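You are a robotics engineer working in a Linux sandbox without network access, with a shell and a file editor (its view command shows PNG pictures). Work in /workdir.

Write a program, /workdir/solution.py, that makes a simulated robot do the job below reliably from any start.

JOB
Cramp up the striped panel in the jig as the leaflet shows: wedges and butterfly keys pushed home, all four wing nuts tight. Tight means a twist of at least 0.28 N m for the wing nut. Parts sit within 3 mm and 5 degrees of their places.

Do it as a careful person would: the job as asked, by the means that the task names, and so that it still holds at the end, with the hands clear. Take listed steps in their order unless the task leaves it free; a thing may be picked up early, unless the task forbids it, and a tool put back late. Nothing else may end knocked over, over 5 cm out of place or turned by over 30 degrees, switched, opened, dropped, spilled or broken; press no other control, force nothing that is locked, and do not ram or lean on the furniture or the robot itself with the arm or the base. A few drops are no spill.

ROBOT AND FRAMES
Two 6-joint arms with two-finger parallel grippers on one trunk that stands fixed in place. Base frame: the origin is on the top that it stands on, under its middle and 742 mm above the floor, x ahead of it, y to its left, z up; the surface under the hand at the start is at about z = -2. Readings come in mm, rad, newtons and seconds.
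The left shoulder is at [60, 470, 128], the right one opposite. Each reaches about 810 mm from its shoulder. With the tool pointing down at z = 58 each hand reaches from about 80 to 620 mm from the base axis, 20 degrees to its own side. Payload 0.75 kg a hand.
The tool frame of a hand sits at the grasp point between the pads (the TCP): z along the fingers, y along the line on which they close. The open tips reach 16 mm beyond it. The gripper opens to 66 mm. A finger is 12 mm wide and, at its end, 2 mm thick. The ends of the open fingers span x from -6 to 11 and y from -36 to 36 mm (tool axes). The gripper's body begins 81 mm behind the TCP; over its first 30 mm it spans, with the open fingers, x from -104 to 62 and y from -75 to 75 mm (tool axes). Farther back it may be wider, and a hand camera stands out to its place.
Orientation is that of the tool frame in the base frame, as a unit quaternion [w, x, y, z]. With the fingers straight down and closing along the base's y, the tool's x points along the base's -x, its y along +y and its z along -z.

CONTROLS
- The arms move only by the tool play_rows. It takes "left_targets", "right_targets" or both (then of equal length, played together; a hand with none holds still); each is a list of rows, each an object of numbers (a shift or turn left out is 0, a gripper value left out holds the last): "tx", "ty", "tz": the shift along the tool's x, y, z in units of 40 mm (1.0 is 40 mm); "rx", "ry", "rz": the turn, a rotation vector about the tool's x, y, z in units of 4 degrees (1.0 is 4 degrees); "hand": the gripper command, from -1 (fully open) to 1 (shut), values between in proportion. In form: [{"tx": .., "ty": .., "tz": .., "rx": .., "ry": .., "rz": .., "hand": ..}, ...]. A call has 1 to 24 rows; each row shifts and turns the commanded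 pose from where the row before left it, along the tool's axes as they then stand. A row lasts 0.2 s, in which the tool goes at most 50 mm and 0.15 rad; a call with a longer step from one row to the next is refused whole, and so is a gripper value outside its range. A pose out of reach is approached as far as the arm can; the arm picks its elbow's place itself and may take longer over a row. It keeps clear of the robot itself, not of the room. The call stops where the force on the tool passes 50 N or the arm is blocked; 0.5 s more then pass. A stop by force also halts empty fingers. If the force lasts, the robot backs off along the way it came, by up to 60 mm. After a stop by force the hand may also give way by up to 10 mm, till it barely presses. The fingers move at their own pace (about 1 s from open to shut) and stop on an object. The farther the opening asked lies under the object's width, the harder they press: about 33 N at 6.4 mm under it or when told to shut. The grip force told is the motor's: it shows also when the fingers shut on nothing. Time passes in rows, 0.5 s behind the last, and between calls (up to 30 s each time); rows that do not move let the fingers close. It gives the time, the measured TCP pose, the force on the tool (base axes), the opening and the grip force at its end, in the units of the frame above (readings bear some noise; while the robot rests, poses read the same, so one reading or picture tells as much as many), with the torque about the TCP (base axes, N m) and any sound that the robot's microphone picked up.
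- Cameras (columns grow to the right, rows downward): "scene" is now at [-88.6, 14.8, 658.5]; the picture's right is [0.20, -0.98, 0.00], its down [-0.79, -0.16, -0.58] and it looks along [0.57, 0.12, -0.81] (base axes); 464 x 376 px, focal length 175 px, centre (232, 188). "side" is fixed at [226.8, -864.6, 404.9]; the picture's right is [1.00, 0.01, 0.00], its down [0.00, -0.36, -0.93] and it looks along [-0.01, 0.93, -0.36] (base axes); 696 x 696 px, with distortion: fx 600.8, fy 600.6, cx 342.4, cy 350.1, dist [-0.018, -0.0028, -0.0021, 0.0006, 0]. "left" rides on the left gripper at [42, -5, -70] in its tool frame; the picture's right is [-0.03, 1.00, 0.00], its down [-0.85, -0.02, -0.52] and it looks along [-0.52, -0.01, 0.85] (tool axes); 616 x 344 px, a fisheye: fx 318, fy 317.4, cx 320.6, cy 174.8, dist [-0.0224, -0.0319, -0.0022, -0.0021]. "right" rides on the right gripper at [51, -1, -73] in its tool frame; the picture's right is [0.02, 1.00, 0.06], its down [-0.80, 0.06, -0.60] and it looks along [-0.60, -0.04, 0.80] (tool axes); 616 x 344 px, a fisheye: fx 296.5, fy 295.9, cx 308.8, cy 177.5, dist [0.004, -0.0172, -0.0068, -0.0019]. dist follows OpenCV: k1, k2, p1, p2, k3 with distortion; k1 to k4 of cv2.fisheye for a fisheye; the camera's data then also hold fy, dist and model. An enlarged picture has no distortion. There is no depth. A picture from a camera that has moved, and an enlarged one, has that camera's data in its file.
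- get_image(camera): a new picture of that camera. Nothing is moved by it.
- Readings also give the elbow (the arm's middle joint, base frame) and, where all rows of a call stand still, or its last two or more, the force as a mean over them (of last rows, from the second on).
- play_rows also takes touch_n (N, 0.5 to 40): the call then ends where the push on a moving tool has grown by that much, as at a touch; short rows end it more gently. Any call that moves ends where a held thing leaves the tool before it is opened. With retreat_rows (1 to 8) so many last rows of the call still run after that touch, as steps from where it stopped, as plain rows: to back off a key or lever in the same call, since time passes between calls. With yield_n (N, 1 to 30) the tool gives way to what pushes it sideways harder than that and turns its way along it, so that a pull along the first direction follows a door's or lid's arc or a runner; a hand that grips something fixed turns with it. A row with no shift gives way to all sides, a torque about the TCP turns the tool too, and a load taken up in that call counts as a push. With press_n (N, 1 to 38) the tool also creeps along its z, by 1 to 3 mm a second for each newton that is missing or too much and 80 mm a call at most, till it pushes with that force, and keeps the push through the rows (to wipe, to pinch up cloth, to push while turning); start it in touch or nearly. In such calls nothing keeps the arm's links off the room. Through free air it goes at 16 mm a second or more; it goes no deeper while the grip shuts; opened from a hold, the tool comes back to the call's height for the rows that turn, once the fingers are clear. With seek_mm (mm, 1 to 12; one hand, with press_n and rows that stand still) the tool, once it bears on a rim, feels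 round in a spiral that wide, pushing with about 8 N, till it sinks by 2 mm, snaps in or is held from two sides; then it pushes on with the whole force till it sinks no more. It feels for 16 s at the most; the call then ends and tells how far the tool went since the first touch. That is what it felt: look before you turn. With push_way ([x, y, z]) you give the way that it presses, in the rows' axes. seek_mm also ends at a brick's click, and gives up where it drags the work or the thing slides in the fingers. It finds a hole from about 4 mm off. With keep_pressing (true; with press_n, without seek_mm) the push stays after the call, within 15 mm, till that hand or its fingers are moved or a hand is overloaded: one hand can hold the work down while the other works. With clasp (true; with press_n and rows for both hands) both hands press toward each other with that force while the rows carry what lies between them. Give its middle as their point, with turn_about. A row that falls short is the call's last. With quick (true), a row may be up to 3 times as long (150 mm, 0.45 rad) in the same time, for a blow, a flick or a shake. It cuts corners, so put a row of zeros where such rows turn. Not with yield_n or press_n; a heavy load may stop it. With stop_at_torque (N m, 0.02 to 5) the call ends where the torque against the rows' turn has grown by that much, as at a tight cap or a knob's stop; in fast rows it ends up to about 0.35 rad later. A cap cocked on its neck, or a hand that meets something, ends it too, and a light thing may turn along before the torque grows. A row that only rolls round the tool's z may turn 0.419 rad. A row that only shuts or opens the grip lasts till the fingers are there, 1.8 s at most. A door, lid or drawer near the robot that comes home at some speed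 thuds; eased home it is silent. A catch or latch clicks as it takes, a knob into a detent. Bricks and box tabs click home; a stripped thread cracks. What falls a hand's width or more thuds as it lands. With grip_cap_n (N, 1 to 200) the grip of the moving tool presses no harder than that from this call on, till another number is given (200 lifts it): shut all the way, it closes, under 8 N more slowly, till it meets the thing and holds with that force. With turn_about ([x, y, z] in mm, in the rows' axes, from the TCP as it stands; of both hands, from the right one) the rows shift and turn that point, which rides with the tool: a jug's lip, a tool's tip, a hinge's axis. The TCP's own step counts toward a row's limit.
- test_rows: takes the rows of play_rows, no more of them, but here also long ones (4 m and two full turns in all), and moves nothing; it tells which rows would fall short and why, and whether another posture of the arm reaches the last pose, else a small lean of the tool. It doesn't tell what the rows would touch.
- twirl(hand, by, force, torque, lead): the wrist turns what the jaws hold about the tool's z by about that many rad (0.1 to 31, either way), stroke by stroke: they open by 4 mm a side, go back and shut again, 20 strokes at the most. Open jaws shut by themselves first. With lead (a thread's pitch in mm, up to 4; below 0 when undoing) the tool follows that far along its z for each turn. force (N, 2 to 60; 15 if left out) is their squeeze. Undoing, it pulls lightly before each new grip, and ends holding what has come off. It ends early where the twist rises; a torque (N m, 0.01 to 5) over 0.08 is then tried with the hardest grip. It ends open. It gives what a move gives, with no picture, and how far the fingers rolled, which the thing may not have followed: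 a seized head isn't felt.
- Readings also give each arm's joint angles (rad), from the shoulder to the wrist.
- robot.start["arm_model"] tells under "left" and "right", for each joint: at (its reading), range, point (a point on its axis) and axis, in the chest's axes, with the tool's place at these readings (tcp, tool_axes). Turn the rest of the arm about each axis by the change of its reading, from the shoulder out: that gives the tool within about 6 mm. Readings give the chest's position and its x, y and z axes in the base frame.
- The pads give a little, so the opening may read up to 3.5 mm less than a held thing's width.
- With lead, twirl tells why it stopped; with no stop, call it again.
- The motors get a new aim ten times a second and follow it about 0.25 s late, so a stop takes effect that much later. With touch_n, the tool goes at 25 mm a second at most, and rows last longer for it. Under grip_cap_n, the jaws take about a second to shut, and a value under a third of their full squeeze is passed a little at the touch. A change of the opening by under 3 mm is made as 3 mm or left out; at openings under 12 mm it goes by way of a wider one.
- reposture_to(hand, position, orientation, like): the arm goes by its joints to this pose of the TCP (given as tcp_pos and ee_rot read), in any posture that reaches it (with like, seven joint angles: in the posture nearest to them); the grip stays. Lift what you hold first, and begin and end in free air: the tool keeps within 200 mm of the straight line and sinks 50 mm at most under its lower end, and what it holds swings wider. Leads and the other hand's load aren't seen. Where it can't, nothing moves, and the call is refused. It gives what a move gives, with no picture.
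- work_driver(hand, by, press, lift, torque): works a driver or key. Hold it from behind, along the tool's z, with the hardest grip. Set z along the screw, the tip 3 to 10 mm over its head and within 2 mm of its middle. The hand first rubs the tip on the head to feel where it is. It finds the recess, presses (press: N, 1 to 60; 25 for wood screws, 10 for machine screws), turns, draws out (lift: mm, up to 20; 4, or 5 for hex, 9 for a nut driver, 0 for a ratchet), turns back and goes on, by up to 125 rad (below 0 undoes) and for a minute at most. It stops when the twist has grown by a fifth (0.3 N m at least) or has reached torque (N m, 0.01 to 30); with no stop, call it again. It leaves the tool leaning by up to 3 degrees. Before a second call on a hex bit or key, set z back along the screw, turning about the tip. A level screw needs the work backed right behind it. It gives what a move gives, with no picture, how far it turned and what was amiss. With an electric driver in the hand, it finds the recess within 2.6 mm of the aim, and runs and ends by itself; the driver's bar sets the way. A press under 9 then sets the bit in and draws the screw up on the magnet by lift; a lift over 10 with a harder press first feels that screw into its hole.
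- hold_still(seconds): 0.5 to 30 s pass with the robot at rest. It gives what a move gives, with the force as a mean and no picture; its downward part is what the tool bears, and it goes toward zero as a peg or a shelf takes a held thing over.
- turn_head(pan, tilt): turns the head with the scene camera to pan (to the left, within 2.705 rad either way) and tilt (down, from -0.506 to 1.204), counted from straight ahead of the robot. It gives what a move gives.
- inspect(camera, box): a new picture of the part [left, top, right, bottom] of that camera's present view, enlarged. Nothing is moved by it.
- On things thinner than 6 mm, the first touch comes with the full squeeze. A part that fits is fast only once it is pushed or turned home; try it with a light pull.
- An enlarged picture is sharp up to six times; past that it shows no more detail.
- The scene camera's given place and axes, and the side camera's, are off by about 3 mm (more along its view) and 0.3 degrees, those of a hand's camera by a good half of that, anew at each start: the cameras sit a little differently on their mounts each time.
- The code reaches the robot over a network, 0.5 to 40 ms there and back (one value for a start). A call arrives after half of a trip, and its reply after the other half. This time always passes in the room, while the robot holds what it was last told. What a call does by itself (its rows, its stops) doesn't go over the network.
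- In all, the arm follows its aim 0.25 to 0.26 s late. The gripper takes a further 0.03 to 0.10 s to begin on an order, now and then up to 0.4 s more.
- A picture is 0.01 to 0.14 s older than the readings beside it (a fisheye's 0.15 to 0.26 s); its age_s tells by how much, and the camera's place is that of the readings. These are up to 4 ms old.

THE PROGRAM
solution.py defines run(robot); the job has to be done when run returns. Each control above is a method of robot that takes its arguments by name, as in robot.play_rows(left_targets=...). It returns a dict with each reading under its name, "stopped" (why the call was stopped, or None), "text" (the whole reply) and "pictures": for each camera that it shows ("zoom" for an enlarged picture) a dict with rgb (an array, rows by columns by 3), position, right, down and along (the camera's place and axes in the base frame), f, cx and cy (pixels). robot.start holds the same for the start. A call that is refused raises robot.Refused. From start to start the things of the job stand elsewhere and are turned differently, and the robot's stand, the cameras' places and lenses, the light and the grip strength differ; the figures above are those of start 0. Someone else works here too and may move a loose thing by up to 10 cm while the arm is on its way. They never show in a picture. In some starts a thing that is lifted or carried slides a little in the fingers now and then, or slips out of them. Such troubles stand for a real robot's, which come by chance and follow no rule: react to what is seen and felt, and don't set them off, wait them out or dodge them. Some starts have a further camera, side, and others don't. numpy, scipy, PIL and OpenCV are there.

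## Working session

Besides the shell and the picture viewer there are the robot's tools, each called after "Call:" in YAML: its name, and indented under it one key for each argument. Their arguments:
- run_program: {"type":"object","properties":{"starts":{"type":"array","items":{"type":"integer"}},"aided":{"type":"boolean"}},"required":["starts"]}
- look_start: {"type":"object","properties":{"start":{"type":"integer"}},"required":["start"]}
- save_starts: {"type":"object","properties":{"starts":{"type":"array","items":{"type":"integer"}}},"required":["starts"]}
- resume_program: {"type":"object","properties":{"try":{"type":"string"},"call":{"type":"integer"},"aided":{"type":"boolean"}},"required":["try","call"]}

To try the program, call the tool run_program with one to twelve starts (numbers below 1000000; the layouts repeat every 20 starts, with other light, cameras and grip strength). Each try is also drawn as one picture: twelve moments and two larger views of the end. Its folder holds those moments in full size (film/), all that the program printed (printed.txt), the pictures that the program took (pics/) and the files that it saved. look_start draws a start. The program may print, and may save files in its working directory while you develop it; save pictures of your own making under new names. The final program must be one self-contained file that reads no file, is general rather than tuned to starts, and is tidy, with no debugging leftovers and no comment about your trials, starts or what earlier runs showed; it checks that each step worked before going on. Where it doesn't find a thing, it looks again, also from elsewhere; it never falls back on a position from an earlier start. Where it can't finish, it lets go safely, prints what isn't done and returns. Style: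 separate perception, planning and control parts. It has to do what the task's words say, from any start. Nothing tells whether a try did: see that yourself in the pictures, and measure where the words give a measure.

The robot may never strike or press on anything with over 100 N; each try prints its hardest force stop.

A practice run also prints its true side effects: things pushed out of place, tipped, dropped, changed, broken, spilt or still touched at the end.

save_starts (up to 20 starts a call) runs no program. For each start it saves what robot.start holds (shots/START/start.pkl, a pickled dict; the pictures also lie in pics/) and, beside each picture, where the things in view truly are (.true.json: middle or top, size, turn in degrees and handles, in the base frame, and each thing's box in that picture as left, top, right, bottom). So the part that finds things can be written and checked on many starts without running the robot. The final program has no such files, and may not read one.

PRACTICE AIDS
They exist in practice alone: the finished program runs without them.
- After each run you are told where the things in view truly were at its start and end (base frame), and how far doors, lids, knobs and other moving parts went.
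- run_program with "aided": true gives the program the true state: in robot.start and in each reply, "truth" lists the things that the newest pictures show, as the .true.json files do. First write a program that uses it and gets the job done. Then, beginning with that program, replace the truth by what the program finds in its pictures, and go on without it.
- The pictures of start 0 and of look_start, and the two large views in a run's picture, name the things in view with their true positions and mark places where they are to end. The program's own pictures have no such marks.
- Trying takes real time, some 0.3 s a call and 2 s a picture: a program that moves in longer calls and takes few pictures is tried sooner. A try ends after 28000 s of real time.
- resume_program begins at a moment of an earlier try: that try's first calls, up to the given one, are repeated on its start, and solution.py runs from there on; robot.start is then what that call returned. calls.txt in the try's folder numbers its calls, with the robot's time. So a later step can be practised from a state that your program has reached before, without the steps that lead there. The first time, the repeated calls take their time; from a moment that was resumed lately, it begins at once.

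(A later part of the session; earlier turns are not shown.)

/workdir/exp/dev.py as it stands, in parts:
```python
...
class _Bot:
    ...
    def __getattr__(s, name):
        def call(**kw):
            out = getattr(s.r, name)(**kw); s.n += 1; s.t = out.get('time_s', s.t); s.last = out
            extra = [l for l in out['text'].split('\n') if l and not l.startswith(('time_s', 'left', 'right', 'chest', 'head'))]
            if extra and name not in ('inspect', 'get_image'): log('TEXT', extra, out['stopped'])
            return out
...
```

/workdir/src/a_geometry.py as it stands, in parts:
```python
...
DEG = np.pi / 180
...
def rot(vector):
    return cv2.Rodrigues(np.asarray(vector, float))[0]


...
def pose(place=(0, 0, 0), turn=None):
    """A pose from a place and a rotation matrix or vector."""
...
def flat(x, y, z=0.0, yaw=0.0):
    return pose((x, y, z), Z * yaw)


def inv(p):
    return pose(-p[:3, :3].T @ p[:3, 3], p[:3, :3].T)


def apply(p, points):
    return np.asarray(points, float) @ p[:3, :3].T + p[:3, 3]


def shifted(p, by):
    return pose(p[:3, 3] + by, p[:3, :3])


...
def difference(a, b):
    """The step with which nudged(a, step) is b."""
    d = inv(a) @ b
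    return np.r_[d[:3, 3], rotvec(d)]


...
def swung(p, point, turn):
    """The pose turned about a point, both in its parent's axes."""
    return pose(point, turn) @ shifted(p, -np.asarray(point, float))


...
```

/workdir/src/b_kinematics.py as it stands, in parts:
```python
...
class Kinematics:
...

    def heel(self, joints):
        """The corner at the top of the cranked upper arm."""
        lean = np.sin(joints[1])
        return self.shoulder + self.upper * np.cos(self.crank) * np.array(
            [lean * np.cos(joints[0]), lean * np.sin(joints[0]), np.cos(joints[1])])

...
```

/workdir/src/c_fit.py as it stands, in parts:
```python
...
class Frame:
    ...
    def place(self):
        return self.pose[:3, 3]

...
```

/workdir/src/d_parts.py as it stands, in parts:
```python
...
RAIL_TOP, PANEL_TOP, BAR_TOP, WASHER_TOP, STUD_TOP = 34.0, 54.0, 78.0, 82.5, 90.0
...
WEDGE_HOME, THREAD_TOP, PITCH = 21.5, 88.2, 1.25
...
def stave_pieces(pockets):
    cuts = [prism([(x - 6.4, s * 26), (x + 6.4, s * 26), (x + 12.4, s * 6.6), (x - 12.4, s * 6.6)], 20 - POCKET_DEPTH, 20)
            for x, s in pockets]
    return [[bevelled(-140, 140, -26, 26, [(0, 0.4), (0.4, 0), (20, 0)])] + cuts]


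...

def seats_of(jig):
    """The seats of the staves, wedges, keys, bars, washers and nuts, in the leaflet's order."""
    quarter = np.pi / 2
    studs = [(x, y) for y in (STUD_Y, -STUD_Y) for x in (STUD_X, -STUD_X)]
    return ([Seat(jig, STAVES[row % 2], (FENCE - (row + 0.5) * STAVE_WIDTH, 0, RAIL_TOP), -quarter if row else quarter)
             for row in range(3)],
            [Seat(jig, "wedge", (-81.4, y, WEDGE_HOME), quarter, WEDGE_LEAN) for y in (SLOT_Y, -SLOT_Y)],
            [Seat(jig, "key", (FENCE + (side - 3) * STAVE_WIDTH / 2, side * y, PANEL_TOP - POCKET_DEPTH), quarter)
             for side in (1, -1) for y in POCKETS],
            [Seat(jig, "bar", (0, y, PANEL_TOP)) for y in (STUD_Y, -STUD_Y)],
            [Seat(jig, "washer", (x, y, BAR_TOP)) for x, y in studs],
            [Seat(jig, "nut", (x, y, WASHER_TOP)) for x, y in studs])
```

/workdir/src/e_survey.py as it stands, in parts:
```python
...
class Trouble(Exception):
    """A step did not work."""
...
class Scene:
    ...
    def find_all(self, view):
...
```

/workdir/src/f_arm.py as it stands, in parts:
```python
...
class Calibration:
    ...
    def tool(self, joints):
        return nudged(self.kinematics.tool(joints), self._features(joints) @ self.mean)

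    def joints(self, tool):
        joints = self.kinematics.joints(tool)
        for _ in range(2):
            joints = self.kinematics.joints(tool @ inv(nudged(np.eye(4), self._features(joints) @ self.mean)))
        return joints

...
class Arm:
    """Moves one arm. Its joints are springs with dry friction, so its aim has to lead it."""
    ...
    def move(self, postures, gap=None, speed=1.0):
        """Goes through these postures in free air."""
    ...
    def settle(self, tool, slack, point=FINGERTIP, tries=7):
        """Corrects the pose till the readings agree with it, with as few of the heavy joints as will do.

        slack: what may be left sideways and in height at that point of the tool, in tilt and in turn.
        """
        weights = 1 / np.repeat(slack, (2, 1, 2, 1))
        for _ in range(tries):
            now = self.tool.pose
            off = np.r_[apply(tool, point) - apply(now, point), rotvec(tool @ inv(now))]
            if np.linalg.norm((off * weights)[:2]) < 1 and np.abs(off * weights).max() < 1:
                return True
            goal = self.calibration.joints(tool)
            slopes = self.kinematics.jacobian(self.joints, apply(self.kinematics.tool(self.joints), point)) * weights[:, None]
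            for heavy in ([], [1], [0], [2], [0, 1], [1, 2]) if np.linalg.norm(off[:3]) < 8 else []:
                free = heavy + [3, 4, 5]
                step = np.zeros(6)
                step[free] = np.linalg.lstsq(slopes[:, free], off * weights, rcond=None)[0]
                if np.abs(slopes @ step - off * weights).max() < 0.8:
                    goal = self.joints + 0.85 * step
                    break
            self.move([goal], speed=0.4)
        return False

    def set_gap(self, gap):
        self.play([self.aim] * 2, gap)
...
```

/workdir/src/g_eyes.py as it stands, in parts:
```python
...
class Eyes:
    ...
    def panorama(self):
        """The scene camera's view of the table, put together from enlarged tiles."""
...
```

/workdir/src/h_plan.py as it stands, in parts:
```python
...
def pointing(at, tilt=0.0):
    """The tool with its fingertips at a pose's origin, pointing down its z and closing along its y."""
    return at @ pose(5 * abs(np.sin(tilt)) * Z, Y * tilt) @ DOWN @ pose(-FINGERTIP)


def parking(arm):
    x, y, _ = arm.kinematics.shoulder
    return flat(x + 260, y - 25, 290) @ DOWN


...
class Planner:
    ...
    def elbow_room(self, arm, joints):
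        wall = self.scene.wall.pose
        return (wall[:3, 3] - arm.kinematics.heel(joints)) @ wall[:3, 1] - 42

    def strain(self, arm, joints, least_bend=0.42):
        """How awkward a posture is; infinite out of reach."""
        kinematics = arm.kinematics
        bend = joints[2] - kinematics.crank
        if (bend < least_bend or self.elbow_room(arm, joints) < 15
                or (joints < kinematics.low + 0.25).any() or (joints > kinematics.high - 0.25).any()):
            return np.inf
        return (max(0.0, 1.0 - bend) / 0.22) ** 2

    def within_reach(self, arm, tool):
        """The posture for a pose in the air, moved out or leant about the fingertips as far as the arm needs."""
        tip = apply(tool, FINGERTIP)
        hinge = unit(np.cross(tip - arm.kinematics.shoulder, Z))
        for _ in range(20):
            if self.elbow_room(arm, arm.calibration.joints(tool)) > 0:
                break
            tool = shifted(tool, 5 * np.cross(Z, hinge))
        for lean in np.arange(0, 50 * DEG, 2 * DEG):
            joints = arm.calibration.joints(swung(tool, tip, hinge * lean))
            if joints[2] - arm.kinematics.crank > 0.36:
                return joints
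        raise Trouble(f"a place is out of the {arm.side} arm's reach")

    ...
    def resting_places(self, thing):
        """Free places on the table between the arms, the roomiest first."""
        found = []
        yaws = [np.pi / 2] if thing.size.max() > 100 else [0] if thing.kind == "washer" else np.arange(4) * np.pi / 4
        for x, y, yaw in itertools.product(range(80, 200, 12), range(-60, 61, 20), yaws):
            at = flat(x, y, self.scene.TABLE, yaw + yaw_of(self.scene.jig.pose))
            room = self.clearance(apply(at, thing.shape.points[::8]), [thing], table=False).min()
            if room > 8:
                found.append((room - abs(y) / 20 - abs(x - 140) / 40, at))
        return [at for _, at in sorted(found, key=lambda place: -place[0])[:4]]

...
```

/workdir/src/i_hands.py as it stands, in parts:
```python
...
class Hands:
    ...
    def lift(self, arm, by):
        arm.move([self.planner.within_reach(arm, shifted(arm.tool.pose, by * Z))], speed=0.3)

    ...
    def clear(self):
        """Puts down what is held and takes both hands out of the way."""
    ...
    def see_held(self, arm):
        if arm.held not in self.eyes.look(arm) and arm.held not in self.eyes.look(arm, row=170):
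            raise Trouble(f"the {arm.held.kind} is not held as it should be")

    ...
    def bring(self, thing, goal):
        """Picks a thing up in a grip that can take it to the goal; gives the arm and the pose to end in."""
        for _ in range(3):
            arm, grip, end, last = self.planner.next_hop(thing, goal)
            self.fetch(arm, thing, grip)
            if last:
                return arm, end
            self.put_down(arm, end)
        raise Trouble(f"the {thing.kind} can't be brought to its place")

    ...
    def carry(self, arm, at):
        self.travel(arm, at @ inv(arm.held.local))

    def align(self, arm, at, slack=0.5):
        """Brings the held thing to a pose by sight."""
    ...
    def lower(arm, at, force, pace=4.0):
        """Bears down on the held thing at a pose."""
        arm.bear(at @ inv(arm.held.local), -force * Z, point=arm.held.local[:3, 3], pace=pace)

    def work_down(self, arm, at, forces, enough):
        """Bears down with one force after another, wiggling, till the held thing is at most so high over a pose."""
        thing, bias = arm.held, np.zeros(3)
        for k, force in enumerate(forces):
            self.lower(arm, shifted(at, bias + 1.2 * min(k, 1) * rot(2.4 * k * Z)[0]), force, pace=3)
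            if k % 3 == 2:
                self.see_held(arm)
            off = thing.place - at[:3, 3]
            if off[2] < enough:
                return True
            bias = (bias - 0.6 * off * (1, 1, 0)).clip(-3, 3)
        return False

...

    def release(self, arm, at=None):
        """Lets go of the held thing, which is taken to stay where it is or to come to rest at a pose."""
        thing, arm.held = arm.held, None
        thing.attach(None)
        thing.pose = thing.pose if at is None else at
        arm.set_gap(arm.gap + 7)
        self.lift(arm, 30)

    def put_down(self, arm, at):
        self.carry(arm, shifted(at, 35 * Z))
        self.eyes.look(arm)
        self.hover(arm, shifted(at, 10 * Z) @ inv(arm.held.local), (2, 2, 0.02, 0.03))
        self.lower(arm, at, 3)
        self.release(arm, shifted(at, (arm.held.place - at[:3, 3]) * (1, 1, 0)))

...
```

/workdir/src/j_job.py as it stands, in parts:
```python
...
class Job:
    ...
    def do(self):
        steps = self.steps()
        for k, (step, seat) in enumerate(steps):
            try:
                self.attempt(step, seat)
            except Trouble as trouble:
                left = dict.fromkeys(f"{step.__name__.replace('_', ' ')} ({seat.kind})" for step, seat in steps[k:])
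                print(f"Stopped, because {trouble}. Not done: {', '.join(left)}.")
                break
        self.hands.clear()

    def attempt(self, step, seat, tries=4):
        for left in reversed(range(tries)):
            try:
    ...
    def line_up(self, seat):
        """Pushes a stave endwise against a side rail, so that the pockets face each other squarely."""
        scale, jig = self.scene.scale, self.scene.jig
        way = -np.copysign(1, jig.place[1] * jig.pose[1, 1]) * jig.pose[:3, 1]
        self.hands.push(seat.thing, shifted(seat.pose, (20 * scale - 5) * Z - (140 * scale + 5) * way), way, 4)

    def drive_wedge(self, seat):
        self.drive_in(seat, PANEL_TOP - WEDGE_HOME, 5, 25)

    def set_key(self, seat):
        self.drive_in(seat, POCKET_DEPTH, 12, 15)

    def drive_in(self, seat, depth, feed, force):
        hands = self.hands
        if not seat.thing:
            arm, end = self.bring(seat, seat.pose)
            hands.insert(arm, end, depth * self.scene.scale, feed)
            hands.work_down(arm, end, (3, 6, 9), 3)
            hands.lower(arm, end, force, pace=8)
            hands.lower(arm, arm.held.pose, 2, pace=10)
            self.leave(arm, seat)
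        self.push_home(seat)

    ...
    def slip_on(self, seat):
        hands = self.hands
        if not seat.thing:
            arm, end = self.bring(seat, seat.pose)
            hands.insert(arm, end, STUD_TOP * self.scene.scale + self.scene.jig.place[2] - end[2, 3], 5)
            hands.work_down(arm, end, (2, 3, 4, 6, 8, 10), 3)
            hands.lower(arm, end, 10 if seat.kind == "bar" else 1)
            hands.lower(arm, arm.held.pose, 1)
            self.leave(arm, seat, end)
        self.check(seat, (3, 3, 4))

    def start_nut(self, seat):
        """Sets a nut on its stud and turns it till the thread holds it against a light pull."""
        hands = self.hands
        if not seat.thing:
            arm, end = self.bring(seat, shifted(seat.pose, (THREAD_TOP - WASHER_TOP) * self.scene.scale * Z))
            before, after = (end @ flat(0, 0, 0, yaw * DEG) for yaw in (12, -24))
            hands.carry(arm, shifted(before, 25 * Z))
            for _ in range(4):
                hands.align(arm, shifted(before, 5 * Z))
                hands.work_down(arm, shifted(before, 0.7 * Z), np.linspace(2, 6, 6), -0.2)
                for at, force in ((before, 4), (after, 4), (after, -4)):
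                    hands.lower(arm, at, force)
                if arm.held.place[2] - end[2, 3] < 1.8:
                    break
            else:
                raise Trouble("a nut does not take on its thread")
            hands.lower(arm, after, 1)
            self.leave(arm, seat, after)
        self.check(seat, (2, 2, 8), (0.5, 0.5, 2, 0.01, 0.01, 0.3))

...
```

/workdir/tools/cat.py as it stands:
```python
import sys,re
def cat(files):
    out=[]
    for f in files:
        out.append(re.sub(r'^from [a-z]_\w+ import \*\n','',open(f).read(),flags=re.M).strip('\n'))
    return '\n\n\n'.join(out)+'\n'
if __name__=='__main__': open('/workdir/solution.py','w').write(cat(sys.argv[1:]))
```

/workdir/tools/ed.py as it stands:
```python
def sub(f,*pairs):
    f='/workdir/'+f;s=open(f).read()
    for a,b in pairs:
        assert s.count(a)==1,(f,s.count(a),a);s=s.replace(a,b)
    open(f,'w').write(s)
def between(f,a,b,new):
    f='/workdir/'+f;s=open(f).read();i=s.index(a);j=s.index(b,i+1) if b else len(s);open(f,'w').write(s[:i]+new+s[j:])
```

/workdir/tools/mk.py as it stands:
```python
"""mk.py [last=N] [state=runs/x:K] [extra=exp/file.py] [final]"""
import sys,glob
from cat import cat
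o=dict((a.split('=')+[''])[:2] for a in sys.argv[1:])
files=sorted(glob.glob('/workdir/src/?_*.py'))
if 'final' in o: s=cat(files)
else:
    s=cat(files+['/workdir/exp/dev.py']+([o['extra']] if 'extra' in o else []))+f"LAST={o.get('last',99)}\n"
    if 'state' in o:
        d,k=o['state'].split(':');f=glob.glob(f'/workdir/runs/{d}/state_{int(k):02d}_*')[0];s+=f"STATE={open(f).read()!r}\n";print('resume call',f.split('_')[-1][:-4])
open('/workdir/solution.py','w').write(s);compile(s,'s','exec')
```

```bash
cd /workdir && cat > exp/tr.py <<'EOF'
def run(robot):
    np.set_printoptions(precision=2, suppress=True, linewidth=220)
    arm = Arm(robot, 'right')
    def test(T):
        d = difference(arm.tool.pose, T)
        row = dict(zip(("tx", "ty", "tz", "rx", "ry", "rz"), (d / np.repeat([40, 4 * DEG], 3)).tolist()))
        t0 = time.time(); r = robot.test_rows(right_targets=[row]); return r, time.time() - t0
    f = open('log.txt', 'w')
    for T in (pointing(flat(300, -400, 10)), pointing(flat(215, -537, 12, 0.3), -14 * DEG), pointing(flat(215, -537, 12, 2.6), 0), pointing(flat(70, 0, 0, 1.5))):
        r, t = test(T); print(arm.kinematics.joints(T), round(t, 2), {k: v for k, v in r.items()}, file=f)
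EOF
python tools/mk.py extra=exp/tr.py
```

```text
(no output)
```

Call:
resume_program:
  try: "019_start2"
  call: 10

```text
start 2: the program ran to its end; ended at 10 s after 4 calls; force stops 0; side effects: none; picture: runs/020_start2/film.png
truly, at the start (base frame, mm): dark stave middle [105.0, 232.0, 9.0], turned -108.0 degrees; light stave middle [253.0, 256.0, 9.0], turned -74.0 degrees; dark stave middle [374.0, 245.0, 9.0], turned -79.0 degrees; butterfly key middle [508.0, 166.0, 11.0], turned -70.0 degrees; butterfly key middle [497.0, 249.0, 11.0], turned -102.0 degrees; butterfly key middle [453.0, 189.0, 11.0], turned -69.0 degrees; butterfly key middle [493.0, 316.0, 11.0], turned -65.0 degrees; clamping bar middle [230.0, -296.0, 11.0], turned 5.0 degrees; clamping bar middle [361.0, -376.0, 11.0], turned 4.0 degrees; red wedge middle [557.0, -446.0, 47.0], turned 94.0 degrees; red wedge middle [562.0, -516.0, 47.0], turned 94.0 degrees; thick washer middle [437.0, -455.0, 21.0], turned -81.0 degrees; thick washer middle [443.0, -525.0, 21.0], turned -93.0 degrees; thick washer middle [497.0, -451.0, 21.0], turned -71.0 degrees; thick washer middle [501.0, -520.0, 21.0], turned -89.0 degrees; wing nut middle [307.0, -473.0, 20.0], turned 31.0 degrees
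truly, at the end (base frame, mm): dark stave middle [105.0, 232.0, 9.0], turned -108.0 degrees; light stave middle [253.0, 256.0, 9.0], turned -74.0 degrees; dark stave middle [374.0, 245.0, 9.0], turned -79.0 degrees; butterfly key middle [508.0, 166.0, 11.0], turned -70.0 degrees; butterfly key middle [497.0, 249.0, 11.0], turned -102.0 degrees; butterfly key middle [453.0, 189.0, 11.0], turned -69.0 degrees; butterfly key middle [493.0, 316.0, 11.0], turned -65.0 degrees; clamping bar middle [230.0, -296.0, 11.0], turned 5.0 degrees; clamping bar middle [361.0, -376.0, 11.0], turned 4.0 degrees; red wedge middle [557.0, -446.0, 47.0], turned 94.0 degrees; red wedge middle [562.0, -516.0, 47.0], turned 94.0 degrees; thick washer middle [437.0, -455.0, 21.0], turned -81.0 degrees; thick washer middle [443.0, -525.0, 21.0], turned -93.0 degrees; thick washer middle [497.0, -451.0, 21.0], turned -71.0 degrees; thick washer middle [501.0, -520.0, 21.0], turned -89.0 degrees; wing nut middle [307.0, -473.0, 20.0], turned 31.0 degrees
```

```bash
cd /workdir && cat runs/020_start2/log.txt | cut -c1-900
```

```text
[ 0.28 -0.08  2.41  0.    0.81  0.28] 0.07 {'stopped': None, 'text': 'every row is in reach', 'every row is in reach': '', 'pictures': {}}
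[-0.64 -0.49  2.78  0.3   0.73 -1.15] 0.06 {'stopped': None, 'text': "right hand would fall short: row 1 (row 1: the arm would meet the robot's body; short by 13.0 mm and 0.017 rad; no clear posture reaches the last pose from here; it does with the tool turned by [-0.227, 0.122, -0.052] rad about the base axes)", 'right hand would fall short': "row 1 (row 1: the arm would meet the robot's body; short by 13.0 mm and 0.017 rad; no clear posture reaches the last pose from here; it does with the tool turned by [-0.227, 0.122, -0.052] rad about the base axes)", 'pictures': {}}
[-0.4  -0.38  2.69  0.    0.83 -3.  ] 0.06 {'stopped': None, 'text': 'every row is in reach', 'every row is in reach': '', 'pictures': {}}
[1.55 0.55 1.5  0.   1.09 0.05] 0.08 {'stopped': None, 'text': "right hand would fall short: row 1 (row 1: the arm would meet the robot's body; short by 42.0 mm and 0.105 rad; no clear posture reaches the last pose from here; it does with the tool turned by [0.035, 0.524, 0.0] rad about the base axes)", 'right hand would fall short': "row 1 (row 1: the arm would meet the robot's body; short by 42.0 mm and 0.105 rad; no clear posture reaches the last pose from here; it does with the tool turned by [0.035, 0.524, 0.0] rad about the base axes)", 'pictures': {}}
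```

```bash
cd /workdir && cat > exp/tr.py <<'EOF'
def run(robot):
    np.set_printoptions(precision=2, suppress=True, linewidth=220)
    arm = Arm(robot, 'right'); left = Arm(robot, 'left')
    left.move([left.calibration.joints(pointing(flat(250, 0, 150)))])
    def test(*Ts):
        rows = [dict(zip(("tx", "ty", "tz", "rx", "ry", "rz"), (difference(a, b) / np.repeat([40, 4 * DEG], 3)).tolist())) for a, b in itertools.pairwise([arm.tool.pose, *Ts])]
        return robot.test_rows(right_targets=rows)['text']
    f = open('log.txt', 'w')
    print(test(pointing(flat(250, 0, 100))), file=f)
    print(test(pointing(flat(250, 0, 100)), pointing(flat(300, -300, 100)), pointing(flat(70, 0, 0, 1.5))), file=f)
    left.move([left.calibration.joints(parking(left))])
    for name, c in (('post', np.zeros(3)), ('foot', arm.kinematics.shoulder * (1, 1, 0))):
      for az in (0, 0.7, 1.3):
        for lean in (-12, 0, 12):
            out = []
            for yaw in (0, np.pi / 2, 2.6, -np.pi / 2):
                lo, hi = 40, 300; u = rot(Z * az)[:, 0]
                for _ in range(6):
                    r = (lo + hi) / 2; p = c + r * u
                    T = swung(pointing(flat(*p, yaw + (az if name == 'foot' else 1.4))), p, np.cross(Z, u) * lean * DEG)
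                    ok = 'row 2' not in test(shifted(T, 100 * u + 50 * Z), T)
                    lo, hi = (lo, r) if ok else (r, hi)
                out.append(round(hi))
            print(name, az, lean, out, file=f)
EOF
python tools/mk.py extra=exp/tr.py
```

```text
(no output)
```

Call:
resume_program:
  try: "019_start2"
  call: 10

```text
start 2: the program crashed; ended at 14 s after 1 calls; force stops 0; side effects: none; picture: runs/021_start2/film.png
truly, at the start (base frame, mm): dark stave middle [105.0, 232.0, 9.0], turned -108.0 degrees; light stave middle [253.0, 256.0, 9.0], turned -74.0 degrees; dark stave middle [374.0, 245.0, 9.0], turned -79.0 degrees; butterfly key middle [508.0, 166.0, 11.0], turned -70.0 degrees; butterfly key middle [497.0, 249.0, 11.0], turned -102.0 degrees; butterfly key middle [453.0, 189.0, 11.0], turned -69.0 degrees; butterfly key middle [493.0, 316.0, 11.0], turned -65.0 degrees; clamping bar middle [230.0, -296.0, 11.0], turned 5.0 degrees; clamping bar middle [361.0, -376.0, 11.0], turned 4.0 degrees; red wedge middle [557.0, -446.0, 47.0], turned 94.0 degrees; red wedge middle [562.0, -516.0, 47.0], turned 94.0 degrees; thick washer middle [437.0, -455.0, 21.0], turned -81.0 degrees; thick washer middle [443.0, -525.0, 21.0], turned -93.0 degrees; thick washer middle [497.0, -451.0, 21.0], turned -71.0 degrees; thick washer middle [501.0, -520.0, 21.0], turned -89.0 degrees; wing nut middle [307.0, -473.0, 20.0], turned 31.0 degrees
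truly, at the end (base frame, mm): dark stave middle [105.0, 232.0, 9.0], turned -108.0 degrees; light stave middle [253.0, 256.0, 9.0], turned -74.0 degrees; dark stave middle [374.0, 245.0, 9.0], turned -79.0 degrees; butterfly key middle [508.0, 166.0, 11.0], turned -70.0 degrees; butterfly key middle [497.0, 249.0, 11.0], turned -102.0 degrees; butterfly key middle [453.0, 189.0, 11.0], turned -69.0 degrees; butterfly key middle [493.0, 316.0, 11.0], turned -65.0 degrees; clamping bar middle [230.0, -296.0, 11.0], turned 5.0 degrees; clamping bar middle [361.0, -376.0, 11.0], turned 4.0 degrees; red wedge middle [557.0, -446.0, 47.0], turned 94.0 degrees; red wedge middle [562.0, -516.0, 47.0], turned 94.0 degrees; thick washer middle [437.0, -455.0, 21.0], turned -81.0 degrees; thick washer middle [443.0, -525.0, 21.0], turned -93.0 degrees; thick washer middle [497.0, -451.0, 21.0], turned -71.0 degrees; thick washer middle [501.0, -520.0, 21.0], turned -89.0 degrees; wing nut middle [307.0, -473.0, 20.0], turned 31.0 degrees
Traceback (most recent call last):
  File "solution.py", line 1933, in run
    left.move([left.calibration.joints(pointing(flat(250, 0, 150)))])
    ~~~~~~~~~^^^^^^^^^^^^^^^^^^^^^^^^^^^^^^^^^^^^^^^^^^^^^^^^^^^^^^^^
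  File "solution.py", line 1061, in move
    self.play(aims, gap)
    ~~~~~~~~~^^^^^^^^^^^
  File "solution.py", line 1832, in <lambda>
    setattr(cls, name, lambda self, *a, **k: f(old, self, *a, **k))
                                             ~^^^^^^^^^^^^^^^^^^^^
  File "solution.py", line 1869, in _
    finally: _DATA.append(('play', BOT.n, self.side, q0, a0, np.array(aims), self.joints, self.force, self.moment, self.gap, None))
                                   ^^^
NameError: name 'BOT' is not defined
```

```bash
cd /workdir && cat runs/021_start2/log.txt | cut -c1-900; grep -E "^\[(9[0-9]|10[0-9]|12[0-9]) " runs/019_start2/log.txt | sed -E 's/ +/ /g' | cut -c1-190; grep -E "held" runs/019_start2/log.txt | sed -E 's/ +/ /g; s/look.*held//' | cut -c1-60
```

```text
[90 143s] look r dtool [-2. -1.5 0.9 -0. 0.1 -0.2] seen 3 jig 0.74/745 0.2s
[91 145s] settle 1 calls True [ 0.3 -0.1 -0.2] [-0. -0. -0.1] bend 1.47
[92 148s] bear [5. 0.6 0. ] off [-1.3 -2.1 0.9] [0.3 0.4 0.4] F [-19. -16.3 5.5] gap 0.0
[93 149s] bear [0. 0. 0.] off [-0.4 0.4 -1.3] [-0. -0.1 0.3] F [ 7. 9.1 -0.8] gap 0.0
[95 151s] look r dtool [-0.4 -0.3 0.1 -0. 0. -0.1] seen 3 jig 0.66/685 light stave 0.77/307 [ 0.6 -0.2 -0.1 -0.6 0.1 0.1] injig [ 0.3 0.1 33.8 -0.4 -0.3 89.9] 0.3s
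[95 151s] CHECK light stave [ 0.2 0.1 -0.2] 0.5
[95 151s] STEP 2 lay_stave [('dark stave', array([-52., -0.]))] real 157
[95 151s] HOP dark stave [379. 249. -2.] left cost 3.2 to [265. -90. 33.] True 0.0s
[95 151s] way r [[320, -495, 290]] 0.0s
[96 155s] way l [[377, 257, 67]] 0.0s
[98 159s] look l dtool [-1.6 -1.3 0.8 -0.3 -0.2 -0.2] seen 3 jig 0.00/0 dark stave 0.87/334 [-0.3 0.6 -0. -0. 0. 0. ] injig [ 96. 314.7 0.1 -0. -0. -85.8] 0.3s
[99 162s] settle 1 calls True [-0.5 0.4 -0.2] [-0. 0.1 0.3] bend 1.87
[100 162s] look l dtool [-0. -0. -0.5 -0.1 -0. -0. ] seen 3 jig 0.00/0 dark stave 0.89/379 [-0.1 -0. -0.1 -0. 0. -0. ] injig [ 96. 314.8 0.1 -0. -0. -85.9] 0.3s
[101 164s] settle 1 calls True [-0.3 -0.5 -0.2] [-0.1 0.1 0.2] bend 1.89
[102 165s] gap 0 -> 52.6 32.4 N
[104 167s] look l dtool [-0.1 -0.3 0.5 0. -0.1 -0. ] seen 3 jig 0.00/0 held 0.86/362 [ 0.3 -0.1 0.2 -0. -0. 0.2] injig [ 94.2 315.8 26.6 0.5 0.5 -85.8] 0.2s
[104 167s] way l [[376, 257, 150], [264, -82, 150], [264, -82, 104]] 0.1s
[106 175s] TEXT ['stopped in row 4 (left hand): the held thing left the tool; the commanded pose is now the measured one'] stopped in row 4 (left hand): the held thing left the tool; the com
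[106 175s] TROUBLE the left arm was stopped: stopped in row 4 (left hand): the held thing left the tool; the commanded pose is now the measured one
[107 177s] way l [[320, 445, 290]] 0.0s
[121 181s] TROUBLE no hand can get at the dark stave
[121 181s] TROUBLE no hand can get at the dark stave
[121 181s] TROUBLE no hand can get at the dark stave
[121 181s] Traceback (most recent call last):
[32 33s]  0.84/334 [0.1 0.1 0. 0.2 0. 0.2] injig [-166.8 337
[35 44s]  0.84/336 [ 0.2 -0.2 -0.6 -0.3 -0. -0.1] injig [-18
[49 70s]  0.83/352 [-0.3 0.3 0.3 0.3 -0. 0.2] injig [-185.9 
[51 76s]  0.64/345 [ 0.4 0.2 -0.2 -0.3 -0.1 -0.2] injig [42.
[53 78s]  0.67/341 [-0.4 -0.1 0.4 0.1 0.1 0.1] injig [42.2 0
[76 117s]  0.89/463 [-0.2 0.1 0.1 0.1 -0. -0.6] injig [-22.4
[78 123s]  0.87/461 [-0.1 0.2 -0. -0. 0.1 0.1] injig [-7.1 -
[83 128s]  0.87/460 [-0. 0.1 -0.1 0.1 0. -0. ] injig [-10.2 
[104 167s]  0.86/362 [ 0.3 -0.1 0.2 -0. -0. 0.2] injig [ 94.
[106 175s] TEXT ['stopped in row 4 (left hand): the held thi
[106 175s] TROUBLE the left arm was stopped: stopped in row 
```

View /workdir/runs/019_start2/film.png

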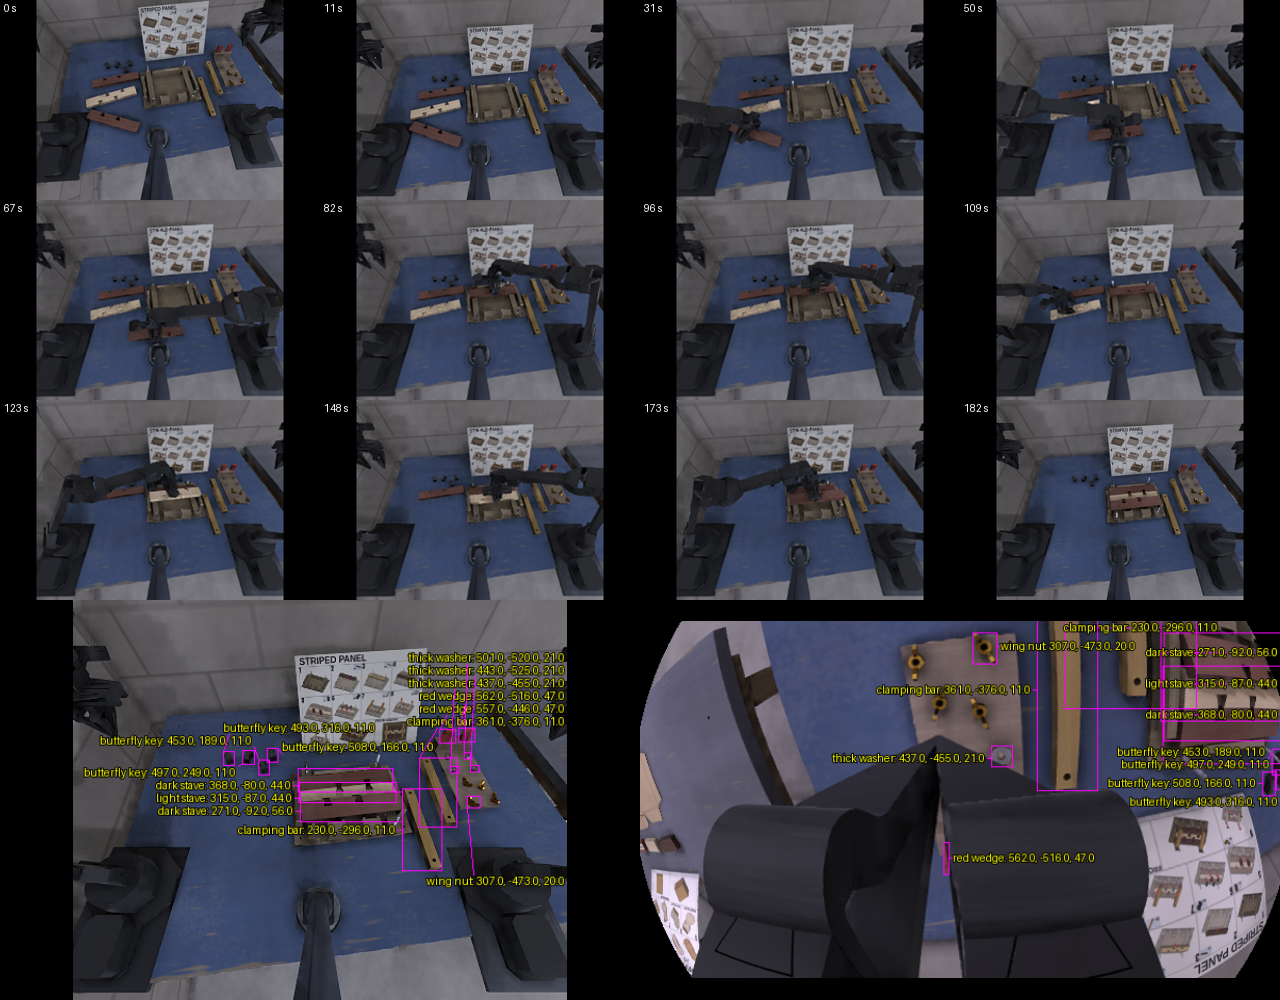

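```bash
cd /workdir && sed -i 's/^def run(robot):/def run(robot):\n    global BOT; BOT = _Bot(robot)/' exp/tr.py && python tools/mk.py extra=exp/tr.py
```

```text
(no output)
```

Call:
resume_program:
  try: "019_start2"
  call: 10

```text
start 2: the program ran to its end; ended at 24 s after 436 calls; force stops 0; side effects: none; picture: runs/022_start2/film.png
truly, at the start (base frame, mm): dark stave middle [105.0, 232.0, 9.0], turned -108.0 degrees; light stave middle [253.0, 256.0, 9.0], turned -74.0 degrees; dark stave middle [374.0, 245.0, 9.0], turned -79.0 degrees; butterfly key middle [508.0, 166.0, 11.0], turned -70.0 degrees; butterfly key middle [497.0, 249.0, 11.0], turned -102.0 degrees; butterfly key middle [453.0, 189.0, 11.0], turned -69.0 degrees; butterfly key middle [493.0, 316.0, 11.0], turned -65.0 degrees; clamping bar middle [230.0, -296.0, 11.0], turned 5.0 degrees; clamping bar middle [361.0, -376.0, 11.0], turned 4.0 degrees; red wedge middle [557.0, -446.0, 47.0], turned 94.0 degrees; red wedge middle [562.0, -516.0, 47.0], turned 94.0 degrees; thick washer middle [437.0, -455.0, 21.0], turned -81.0 degrees; thick washer middle [443.0, -525.0, 21.0], turned -93.0 degrees; thick washer middle [497.0, -451.0, 21.0], turned -71.0 degrees; thick washer middle [501.0, -520.0, 21.0], turned -89.0 degrees; wing nut middle [307.0, -473.0, 20.0], turned 31.0 degrees
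truly, at the end (base frame, mm): dark stave middle [105.0, 232.0, 9.0], turned -108.0 degrees; light stave middle [253.0, 256.0, 9.0], turned -74.0 degrees; dark stave middle [374.0, 245.0, 9.0], turned -79.0 degrees; butterfly key middle [508.0, 166.0, 11.0], turned -70.0 degrees; butterfly key middle [497.0, 249.0, 11.0], turned -102.0 degrees; butterfly key middle [453.0, 189.0, 11.0], turned -69.0 degrees; butterfly key middle [493.0, 316.0, 11.0], turned -65.0 degrees; clamping bar middle [230.0, -296.0, 11.0], turned 5.0 degrees; clamping bar middle [361.0, -376.0, 11.0], turned 4.0 degrees; red wedge middle [557.0, -446.0, 47.0], turned 94.0 degrees; red wedge middle [562.0, -516.0, 47.0], turned 94.0 degrees; thick washer middle [437.0, -455.0, 21.0], turned -81.0 degrees; thick washer middle [443.0, -525.0, 21.0], turned -93.0 degrees; thick washer middle [497.0, -451.0, 21.0], turned -71.0 degrees; thick washer middle [501.0, -520.0, 21.0], turned -89.0 degrees; wing nut middle [307.0, -473.0, 20.0], turned 31.0 degrees
```

```bash
cd /workdir && cat runs/022_start2/log.txt | cut -c1-700
```

```text
right hand would fall short: row 1 (row 1: the arm would meet the other arm; short by 87.0 mm and 0.0 rad; no clear posture reaches the last pose from here; it does with the tool turned by [0.367, 0.367, 0.0] rad about the base axes)
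right hand would fall short: row 1, 2, 3 (row 1: the arm would meet the other arm; short by 87.0 mm and 0.0 rad; no clear posture reaches the last pose from here; it does with the tool turned by [0.035, 0.524, 0.0] rad about the base axes)
post 0 -12 [129, 162, 44, 109]
post 0 0 [105, 121, 44, 81]
post 0 12 [77, 89, 44, 56]
post 0.7 -12 [93, 105, 44, 97]
post 0.7 0 [81, 85, 44, 81]
post 0.7 12 [44, 44, 44, 44]
post 1.3 -12 [72, 72, 44, 77]
post 1.3 0 [44, 44, 44, 44]
post 1.3 12 [44, 44, 44, 44]
foot 0 -12 [186, 207, 186, 207]
foot 0 0 [138, 154, 158, 154]
foot 0 12 [121, 138, 146, 138]
foot 0.7 -12 [190, 211, 44, 211]
foot 0.7 0 [142, 154, 44, 158]
foot 0.7 12 [125, 142, 44, 142]
foot 1.3 -12 [178, 198, 44, 202]
foot 1.3 0 [150, 146, 44, 174]
foot 1.3 12 [117, 133, 44, 133]
```

```bash
cd /workdir && python - <<'EOF'
import sys;sys.path.insert(0,'tools')
from ed import *
f='src/h_plan.py'
between(f,"    def strain(","    def within_reach",'''    def strain(self, arm, joints):
        """How awkward a posture near the table is; infinite out of reach or against the robot itself."""
        kinematics = arm.kinematics
        bend = joints[2] - kinematics.crank
        wrist = kinematics.wrist(joints)
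        room = min(np.hypot(*(wrist - kinematics.shoulder)[:2]) - 175, np.hypot(*wrist[:2]) - 130)
        if (bend < 0.42 or room < 0 or self.elbow_room(arm, joints) < 15
                or (joints < kinematics.low + 0.25).any() or (joints > kinematics.high - 0.25).any()):
            return np.inf
        return (max(0.0, 1.0 - bend) / 0.22) ** 2 + (max(0.0, 20 - room) / 12) ** 2

''')
sub(f,("range(80, 200, 12)","range(92, 200, 12)"),("abs(x - 140) / 40","abs(x - 150) / 10"))
sub('src/b_kinematics.py',("    def heel(self, joints):",'''    def wrist(self, joints):
        leans = np.array([joints[1] + self.crank, joints[1] + joints[2]])
        out, up = np.sin(leans) @ (self.upper, self.fore), np.cos(leans) @ (self.upper, self.fore)
        return self.shoulder + (out * np.cos(joints[0]), out * np.sin(joints[0]), up)

    def heel(self, joints):'''))
sub('src/f_arm.py',('''            self.move([goal], speed=0.4)
''','''            self.move([goal], speed=0.4)
            if np.linalg.norm(self.force) > 22:
                raise Trouble(f"something is in the {self.side} hand's way")
'''))
f='src/i_hands.py'
between(f,"    def work_down(","    def release(",'''    def feel(self, arm, at):
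        """Bears lightly on the held thing, wiggling it round a pose, till it sinks below that; tells whether it did."""
        thing, bias = arm.held, np.zeros(3)
        for k, force in enumerate(np.linspace(3, 6, 7)):
            self.lower(arm, shifted(at, bias + min(k, 1) * rot(2.4 * k * Z)[0]), force, pace=3)
            if k % 3 == 2:
                self.see_held(arm)
            off = thing.place - at[:3, 3]
            if off[2] < (-0.2 if k > 1 else -1.5):
                return True
            bias = (bias - 0.6 * off * (1, 1, 0)).clip(-2, 2)
        return False

    def work_down(self, arm, end, forces, enough):
        """Wiggles a thing that has entered its place down, with one force after another, till it is so near its end."""
        thing = arm.held
        entered = apply(inv(end), thing.place).clip(-0.8, 0.8) * (1, 1, 0)
        for k, force in enumerate(forces):
            self.lower(arm, end @ pose(entered + 0.6 * min(k, 1) * rot(2.4 * k * Z)[0]), force, pace=3 + force / 4)
            if thing.place[2] - end[2, 3] < enough:
                return

    def insert(self, arm, end, depth):
        """Feeds the held thing into or onto its place, which it meets so high above its end."""
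        self.carry(arm, end @ pose((depth + 25) * Z))
        for _ in range(4):
            self.align(arm, end @ pose((depth + 3) * Z))
            if self.feel(arm, end @ pose((depth - 1) * Z)) or np.abs(apply(inv(end), arm.held.place)[:2]).max() < 0.5:
                return
            self.lift(arm, 8)
        raise Trouble(f"the {arm.held.kind} does not go in")

''')
sub(f,("            self.put_down(arm, end)\n","            self.put_down(arm, end)\n"))
f='src/j_job.py'
sub(f,("self.drive_in(seat, PANEL_TOP - WEDGE_HOME, 5, 25)","self.drive_in(seat, PANEL_TOP - WEDGE_HOME, 22)"),
("POCKET_DEPTH, 12, 15)","POCKET_DEPTH, 20)"),("depth, feed, force):","depth, force):"),("self.scene.scale, feed)","self.scene.scale)"),
("(3, 6, 9), 3)","(1, 4, 8, 12, 16), 3)"),("end[2, 3], 5)","end[2, 3])"),("(2, 3, 4, 6, 8, 10), 3)","(1, 2, 4, 6, 8, 10), 3.5)"),
("hands.work_down(arm, shifted(before, 0.7 * Z), np.linspace(2, 6, 6), -0.2)","hands.feel(arm, shifted(before, 0.8 * Z))"),
("        way = -np.copysign(1, jig.place[1] * jig.pose[1, 1]) * jig.pose[:3, 1]\n","        way = far_side(jig) * jig.pose[:3, 1]\n"),
('''                    raise
            self.hands.clear()
''','''                    raise
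            self.hands.clear()
            self.scene.find_all(self.eyes.panorama())
'''))
f='src/d_parts.py'
sub(f,('''def seats_of(jig):''','''def far_side(jig):
    """Along the jig's y, the side that lies farthest from the nearer arm: the staves are pushed there."""
    return -np.copysign(1, jig.place[1] * jig.pose[1, 1])


def seats_of(jig):'''),("    quarter = np.pi / 2\n","    quarter, flush = np.pi / 2, 0.4 * far_side(jig)\n"),("STAVE_WIDTH, 0, RAIL_TOP)","STAVE_WIDTH, flush, RAIL_TOP)"),("side * y, PANEL","flush + side * y, PANEL"))
sub('exp/dev.py',("'chest', 'head'))","'chest', 'head', 'stops so'))"))
EOF
python tools/mk.py && python -c "import solution"
```

```text
(no output)
```

Call:
run_program:
  starts: [3,9,15,0]

```text
start 3: the program ran to its end; ended at 800 s after 518 calls; force stops 0; side effects: press washer is still touched; press wedge is still touched; picture: runs/023_start3/film.png
truly, at the start (base frame, mm): dark stave middle [154.0, 161.0, 10.0], turned -93.0 degrees; light stave middle [289.0, 321.0, 10.0], turned -76.0 degrees; dark stave middle [446.0, 258.0, 10.0], turned -102.0 degrees; butterfly key middle [486.0, 56.0, 12.0], turned -50.0 degrees; butterfly key middle [494.0, 130.0, 12.0], turned -80.0 degrees; butterfly key middle [593.0, 264.0, 12.0], turned -69.0 degrees; butterfly key middle [567.0, 174.0, 12.0], turned -88.0 degrees; clamping bar middle [412.0, -287.0, 12.0], turned 0.0 degrees; clamping bar middle [325.0, -370.0, 12.0], turned 7.0 degrees; red wedge middle [458.0, -481.0, 46.0], turned 84.0 degrees; red wedge middle [451.0, -548.0, 46.0], turned 84.0 degrees; thick washer middle [343.0, -469.0, 21.0], turned 77.0 degrees; thick washer middle [336.0, -536.0, 21.0], turned 75.0 degrees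; thick washer middle [400.0, -476.0, 21.0], turned -89.0 degrees; thick washer middle [393.0, -542.0, 21.0], turned -77.0 degrees; wing nut middle [223.0, -478.0, 20.0], turned -49.0 degrees
truly, at the end (base frame, mm): dark stave middle [272.0, -79.0, 43.0], turned -94.0 degrees; light stave middle [323.0, -82.0, 43.0], turned -94.0 degrees; dark stave middle [375.0, -85.0, 43.0], turned 86.0 degrees; butterfly key middle [297.0, -102.0, 56.0], turned -94.0 degrees; butterfly key middle [350.0, -62.0, 55.0], turned -94.0 degrees; butterfly key middle [345.0, -148.0, 55.0], turned -93.0 degrees; butterfly key middle [302.0, -16.0, 56.0], turned -94.0 degrees; clamping bar middle [315.0, -194.0, 65.0], turned -4.0 degrees; clamping bar middle [331.0, 28.0, 65.0], turned 176.0 degrees; red wedge middle [237.0, -124.0, 54.0], turned 86.0 degrees; red wedge middle [244.0, -29.0, 54.0], turned 86.0 degrees; thick washer middle [342.0, -470.0, 21.0], turned 77.0 degrees; thick washer middle [335.0, -537.0, 21.0], turned 75.0 degrees; thick washer middle [156.0, 7.0, 16.0], turned 96.0 degrees; thick washer middle [392.0, -543.0, 21.0], turned -77.0 degrees; wing nut middle [223.0, -478.0, 20.0], turned -50.0 degrees
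TROUBLE 424 slip_on something is in the right hand's way
TROUBLE 510 slip_on something is in the right hand's way
FAIL 518 Trouble("something is in the right hand's way")

start 9: the program ran to its end; ended at 102 s after 66 calls; force stops 0; side effects: press board is still touched; picture: runs/023_start9/film.png
truly, at the start (base frame, mm): dark stave middle [110.0, 216.0, 9.0], turned -100.0 degrees; light stave middle [373.0, 303.0, 9.0], turned -82.0 degrees; dark stave middle [260.0, 291.0, 9.0], turned -63.0 degrees; butterfly key middle [437.0, 120.0, 11.0], turned -100.0 degrees; butterfly key middle [452.0, 228.0, 11.0], turned -97.0 degrees; butterfly key middle [513.0, 226.0, 11.0], turned -107.0 degrees; butterfly key middle [513.0, 307.0, 11.0], turned -101.0 degrees; clamping bar middle [295.0, -251.0, 11.0], turned -6.0 degrees; clamping bar middle [279.0, -337.0, 11.0], turned 3.0 degrees; red wedge middle [472.0, -443.0, 46.0], turned 86.0 degrees; red wedge middle [467.0, -511.0, 46.0], turned 86.0 degrees; thick washer middle [354.0, -435.0, 20.0], turned -105.0 degrees; thick washer middle [350.0, -503.0, 20.0], turned -99.0 degrees; thick washer middle [413.0, -438.0, 20.0], turned 110.0 degrees; thick washer middle [408.0, -507.0, 20.0], turned 72.0 degrees; wing nut middle [225.0, -445.0, 20.0], turned 101.0 degrees
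truly, at the end (base frame, mm): dark stave middle [110.0, 216.0, 9.0], turned -100.0 degrees; light stave middle [289.0, 90.0, 130.0], turned 1.0 degrees; dark stave middle [345.0, -60.0, 43.0], turned 88.0 degrees; butterfly key middle [437.0, 120.0, 11.0], turned -100.0 degrees; butterfly key middle [452.0, 228.0, 11.0], turned -97.0 degrees; butterfly key middle [513.0, 226.0, 11.0], turned -107.0 degrees; butterfly key middle [513.0, 307.0, 11.0], turned -101.0 degrees; clamping bar middle [295.0, -251.0, 11.0], turned -6.0 degrees; clamping bar middle [279.0, -337.0, 11.0], turned 3.0 degrees; red wedge middle [472.0, -443.0, 46.0], turned 86.0 degrees; red wedge middle [467.0, -511.0, 46.0], turned 86.0 degrees; thick washer middle [354.0, -435.0, 20.0], turned -105.0 degrees; thick washer middle [350.0, -503.0, 20.0], turned -99.0 degrees; thick washer middle [413.0, -438.0, 20.0], turned 110.0 degrees; thick washer middle [408.0, -507.0, 20.0], turned 72.0 degrees; wing nut middle [225.0, -445.0, 20.0], turned 101.0 degrees
TROUBLE 65 lay_stave the left arm was stopped: stopped in row 9 (left hand): the arm was blocked; the commanded pose is now the measured one
FAIL 66 Trouble('there is no place to put the light stave')

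start 15: the program ran to its end; ended at 1297 s after 869 calls; force stops 1, the hardest at 50 N; side effects: press nut is still touched; picture: runs/023_start15/film.png
truly, at the start (base frame, mm): dark stave middle [169.0, 216.0, 10.0], turned -58.0 degrees; light stave middle [335.0, 251.0, 10.0], turned -86.0 degrees; dark stave middle [451.0, 234.0, 10.0], turned -104.0 degrees; butterfly key middle [503.0, 25.0, 12.0], turned -89.0 degrees; butterfly key middle [505.0, 138.0, 12.0], turned -149.0 degrees; butterfly key middle [608.0, 205.0, 12.0], turned -81.0 degrees; butterfly key middle [578.0, 321.0, 12.0], turned -91.0 degrees; clamping bar middle [369.0, -310.0, 12.0], turned -1.0 degrees; clamping bar middle [386.0, -405.0, 12.0], turned -9.0 degrees; red wedge middle [477.0, -507.0, 48.0], turned 84.0 degrees; red wedge middle [470.0, -576.0, 48.0], turned 84.0 degrees; thick washer middle [358.0, -495.0, 21.0], turned -87.0 degrees; thick washer middle [350.0, -564.0, 21.0], turned -102.0 degrees; thick washer middle [418.0, -500.0, 21.0], turned 65.0 degrees; thick washer middle [410.0, -569.0, 21.0], turned 76.0 degrees; wing nut middle [252.0, -484.0, 21.0], turned -6.0 degrees
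truly, at the end (base frame, mm): dark stave middle [379.0, -113.0, 44.0], turned 84.0 degrees; light stave middle [326.0, -108.0, 44.0], turned -96.0 degrees; dark stave middle [273.0, -103.0, 44.0], turned -96.0 degrees; butterfly key middle [306.0, -39.0, 58.0], turned -96.0 degrees; butterfly key middle [346.0, -177.0, 57.0], turned -96.0 degrees; butterfly key middle [297.0, -128.0, 57.0], turned -96.0 degrees; butterfly key middle [354.0, -88.0, 57.0], turned -96.0 degrees; clamping bar middle [315.0, -223.0, 67.0], turned -5.0 degrees; clamping bar middle [338.0, 6.0, 67.0], turned -6.0 degrees; red wedge middle [235.0, -149.0, 56.0], turned 84.0 degrees; red wedge middle [245.0, -51.0, 56.0], turned 84.0 degrees; thick washer middle [423.0, -233.0, 82.0], turned 96.0 degrees; thick washer middle [206.0, -212.0, 82.0], turned 46.0 degrees; thick washer middle [445.0, -5.0, 82.0], turned 124.0 degrees; thick washer middle [228.0, 17.0, 82.0], turned -72.0 degrees; wing nut middle [149.0, -1.0, 11.0], turned -156.0 degrees
TROUBLE 128 lay_stave something is in the left hand's way
TROUBLE 373 set_key something is in the left hand's way
TROUBLE 497 slip_on something is in the right hand's way
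TROUBLE 711 start_nut something is in the right hand's way
TROUBLE 749 start_nut something is in the right hand's way
TROUBLE 867 start_nut a nut does not take on its thread
FAIL 869 Trouble('the right arm was stopped: stopped in row 5 (right hand): the force on the tool passed its limit at 50 N (the readings are from after the stop); the commanded pose is now the measured one')

start 0: the program ran to its end; ended at 160 s after 162 calls; force stops 0; side effects: none; picture: runs/023_start0/film.png
truly, at the start (base frame, mm): dark stave middle [321.0, 483.0, 8.0], turned 99.0 degrees; light stave middle [201.0, 456.0, 8.0], turned 96.0 degrees; dark stave middle [475.0, 392.0, 8.0], turned -91.0 degrees; butterfly key middle [514.0, 215.0, 10.0], turned -75.0 degrees; butterfly key middle [604.0, 380.0, 10.0], turned -90.0 degrees; butterfly key middle [552.0, 336.0, 10.0], turned -131.0 degrees; butterfly key middle [553.0, 459.0, 10.0], turned -80.0 degrees; clamping bar middle [352.0, -114.0, 10.0], turned -9.0 degrees; clamping bar middle [304.0, -187.0, 10.0], turned -15.0 degrees; red wedge middle [356.0, -305.0, 44.0], turned 80.0 degrees; red wedge middle [344.0, -371.0, 44.0], turned 80.0 degrees; thick washer middle [242.0, -284.0, 19.0], turned -121.0 degrees; thick washer middle [230.0, -351.0, 19.0], turned 81.0 degrees; thick washer middle [298.0, -295.0, 19.0], turned -87.0 degrees; thick washer middle [287.0, -361.0, 19.0], turned 96.0 degrees; wing nut middle [132.0, -276.0, 19.0], turned -137.0 degrees
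truly, at the end (base frame, mm): dark stave middle [321.0, 483.0, 8.0], turned 99.0 degrees; light stave middle [201.0, 456.0, 8.0], turned 96.0 degrees; dark stave middle [286.0, 101.0, 41.0], turned -97.0 degrees; butterfly key middle [514.0, 215.0, 10.0], turned -75.0 degrees; butterfly key middle [604.0, 380.0, 10.0], turned -90.0 degrees; butterfly key middle [552.0, 336.0, 10.0], turned -131.0 degrees; butterfly key middle [553.0, 459.0, 10.0], turned -80.0 degrees; clamping bar middle [352.0, -114.0, 10.0], turned -9.0 degrees; clamping bar middle [304.0, -187.0, 10.0], turned -15.0 degrees; red wedge middle [356.0, -305.0, 44.0], turned 80.0 degrees; red wedge middle [344.0, -371.0, 44.0], turned 80.0 degrees; thick washer middle [242.0, -284.0, 19.0], turned -121.0 degrees; thick washer middle [230.0, -351.0, 19.0], turned 81.0 degrees; thick washer middle [298.0, -295.0, 19.0], turned -87.0 degrees; thick washer middle [287.0, -361.0, 19.0], turned 96.0 degrees; wing nut middle [132.0, -276.0, 19.0], turned -137.0 degrees
TROUBLE 60 lay_stave the left arm was stopped: stopped in row 17 (left hand): the arm was blocked (arm near the robot's body); the commanded 
TROUBLE 94 lay_stave the light stave is not in the fingers
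TROUBLE 128 lay_stave the light stave is not in the fingers
TROUBLE 162 lay_stave the light stave is not in the fingers
FAIL 162 Trouble('the light stave is not in the fingers')
```

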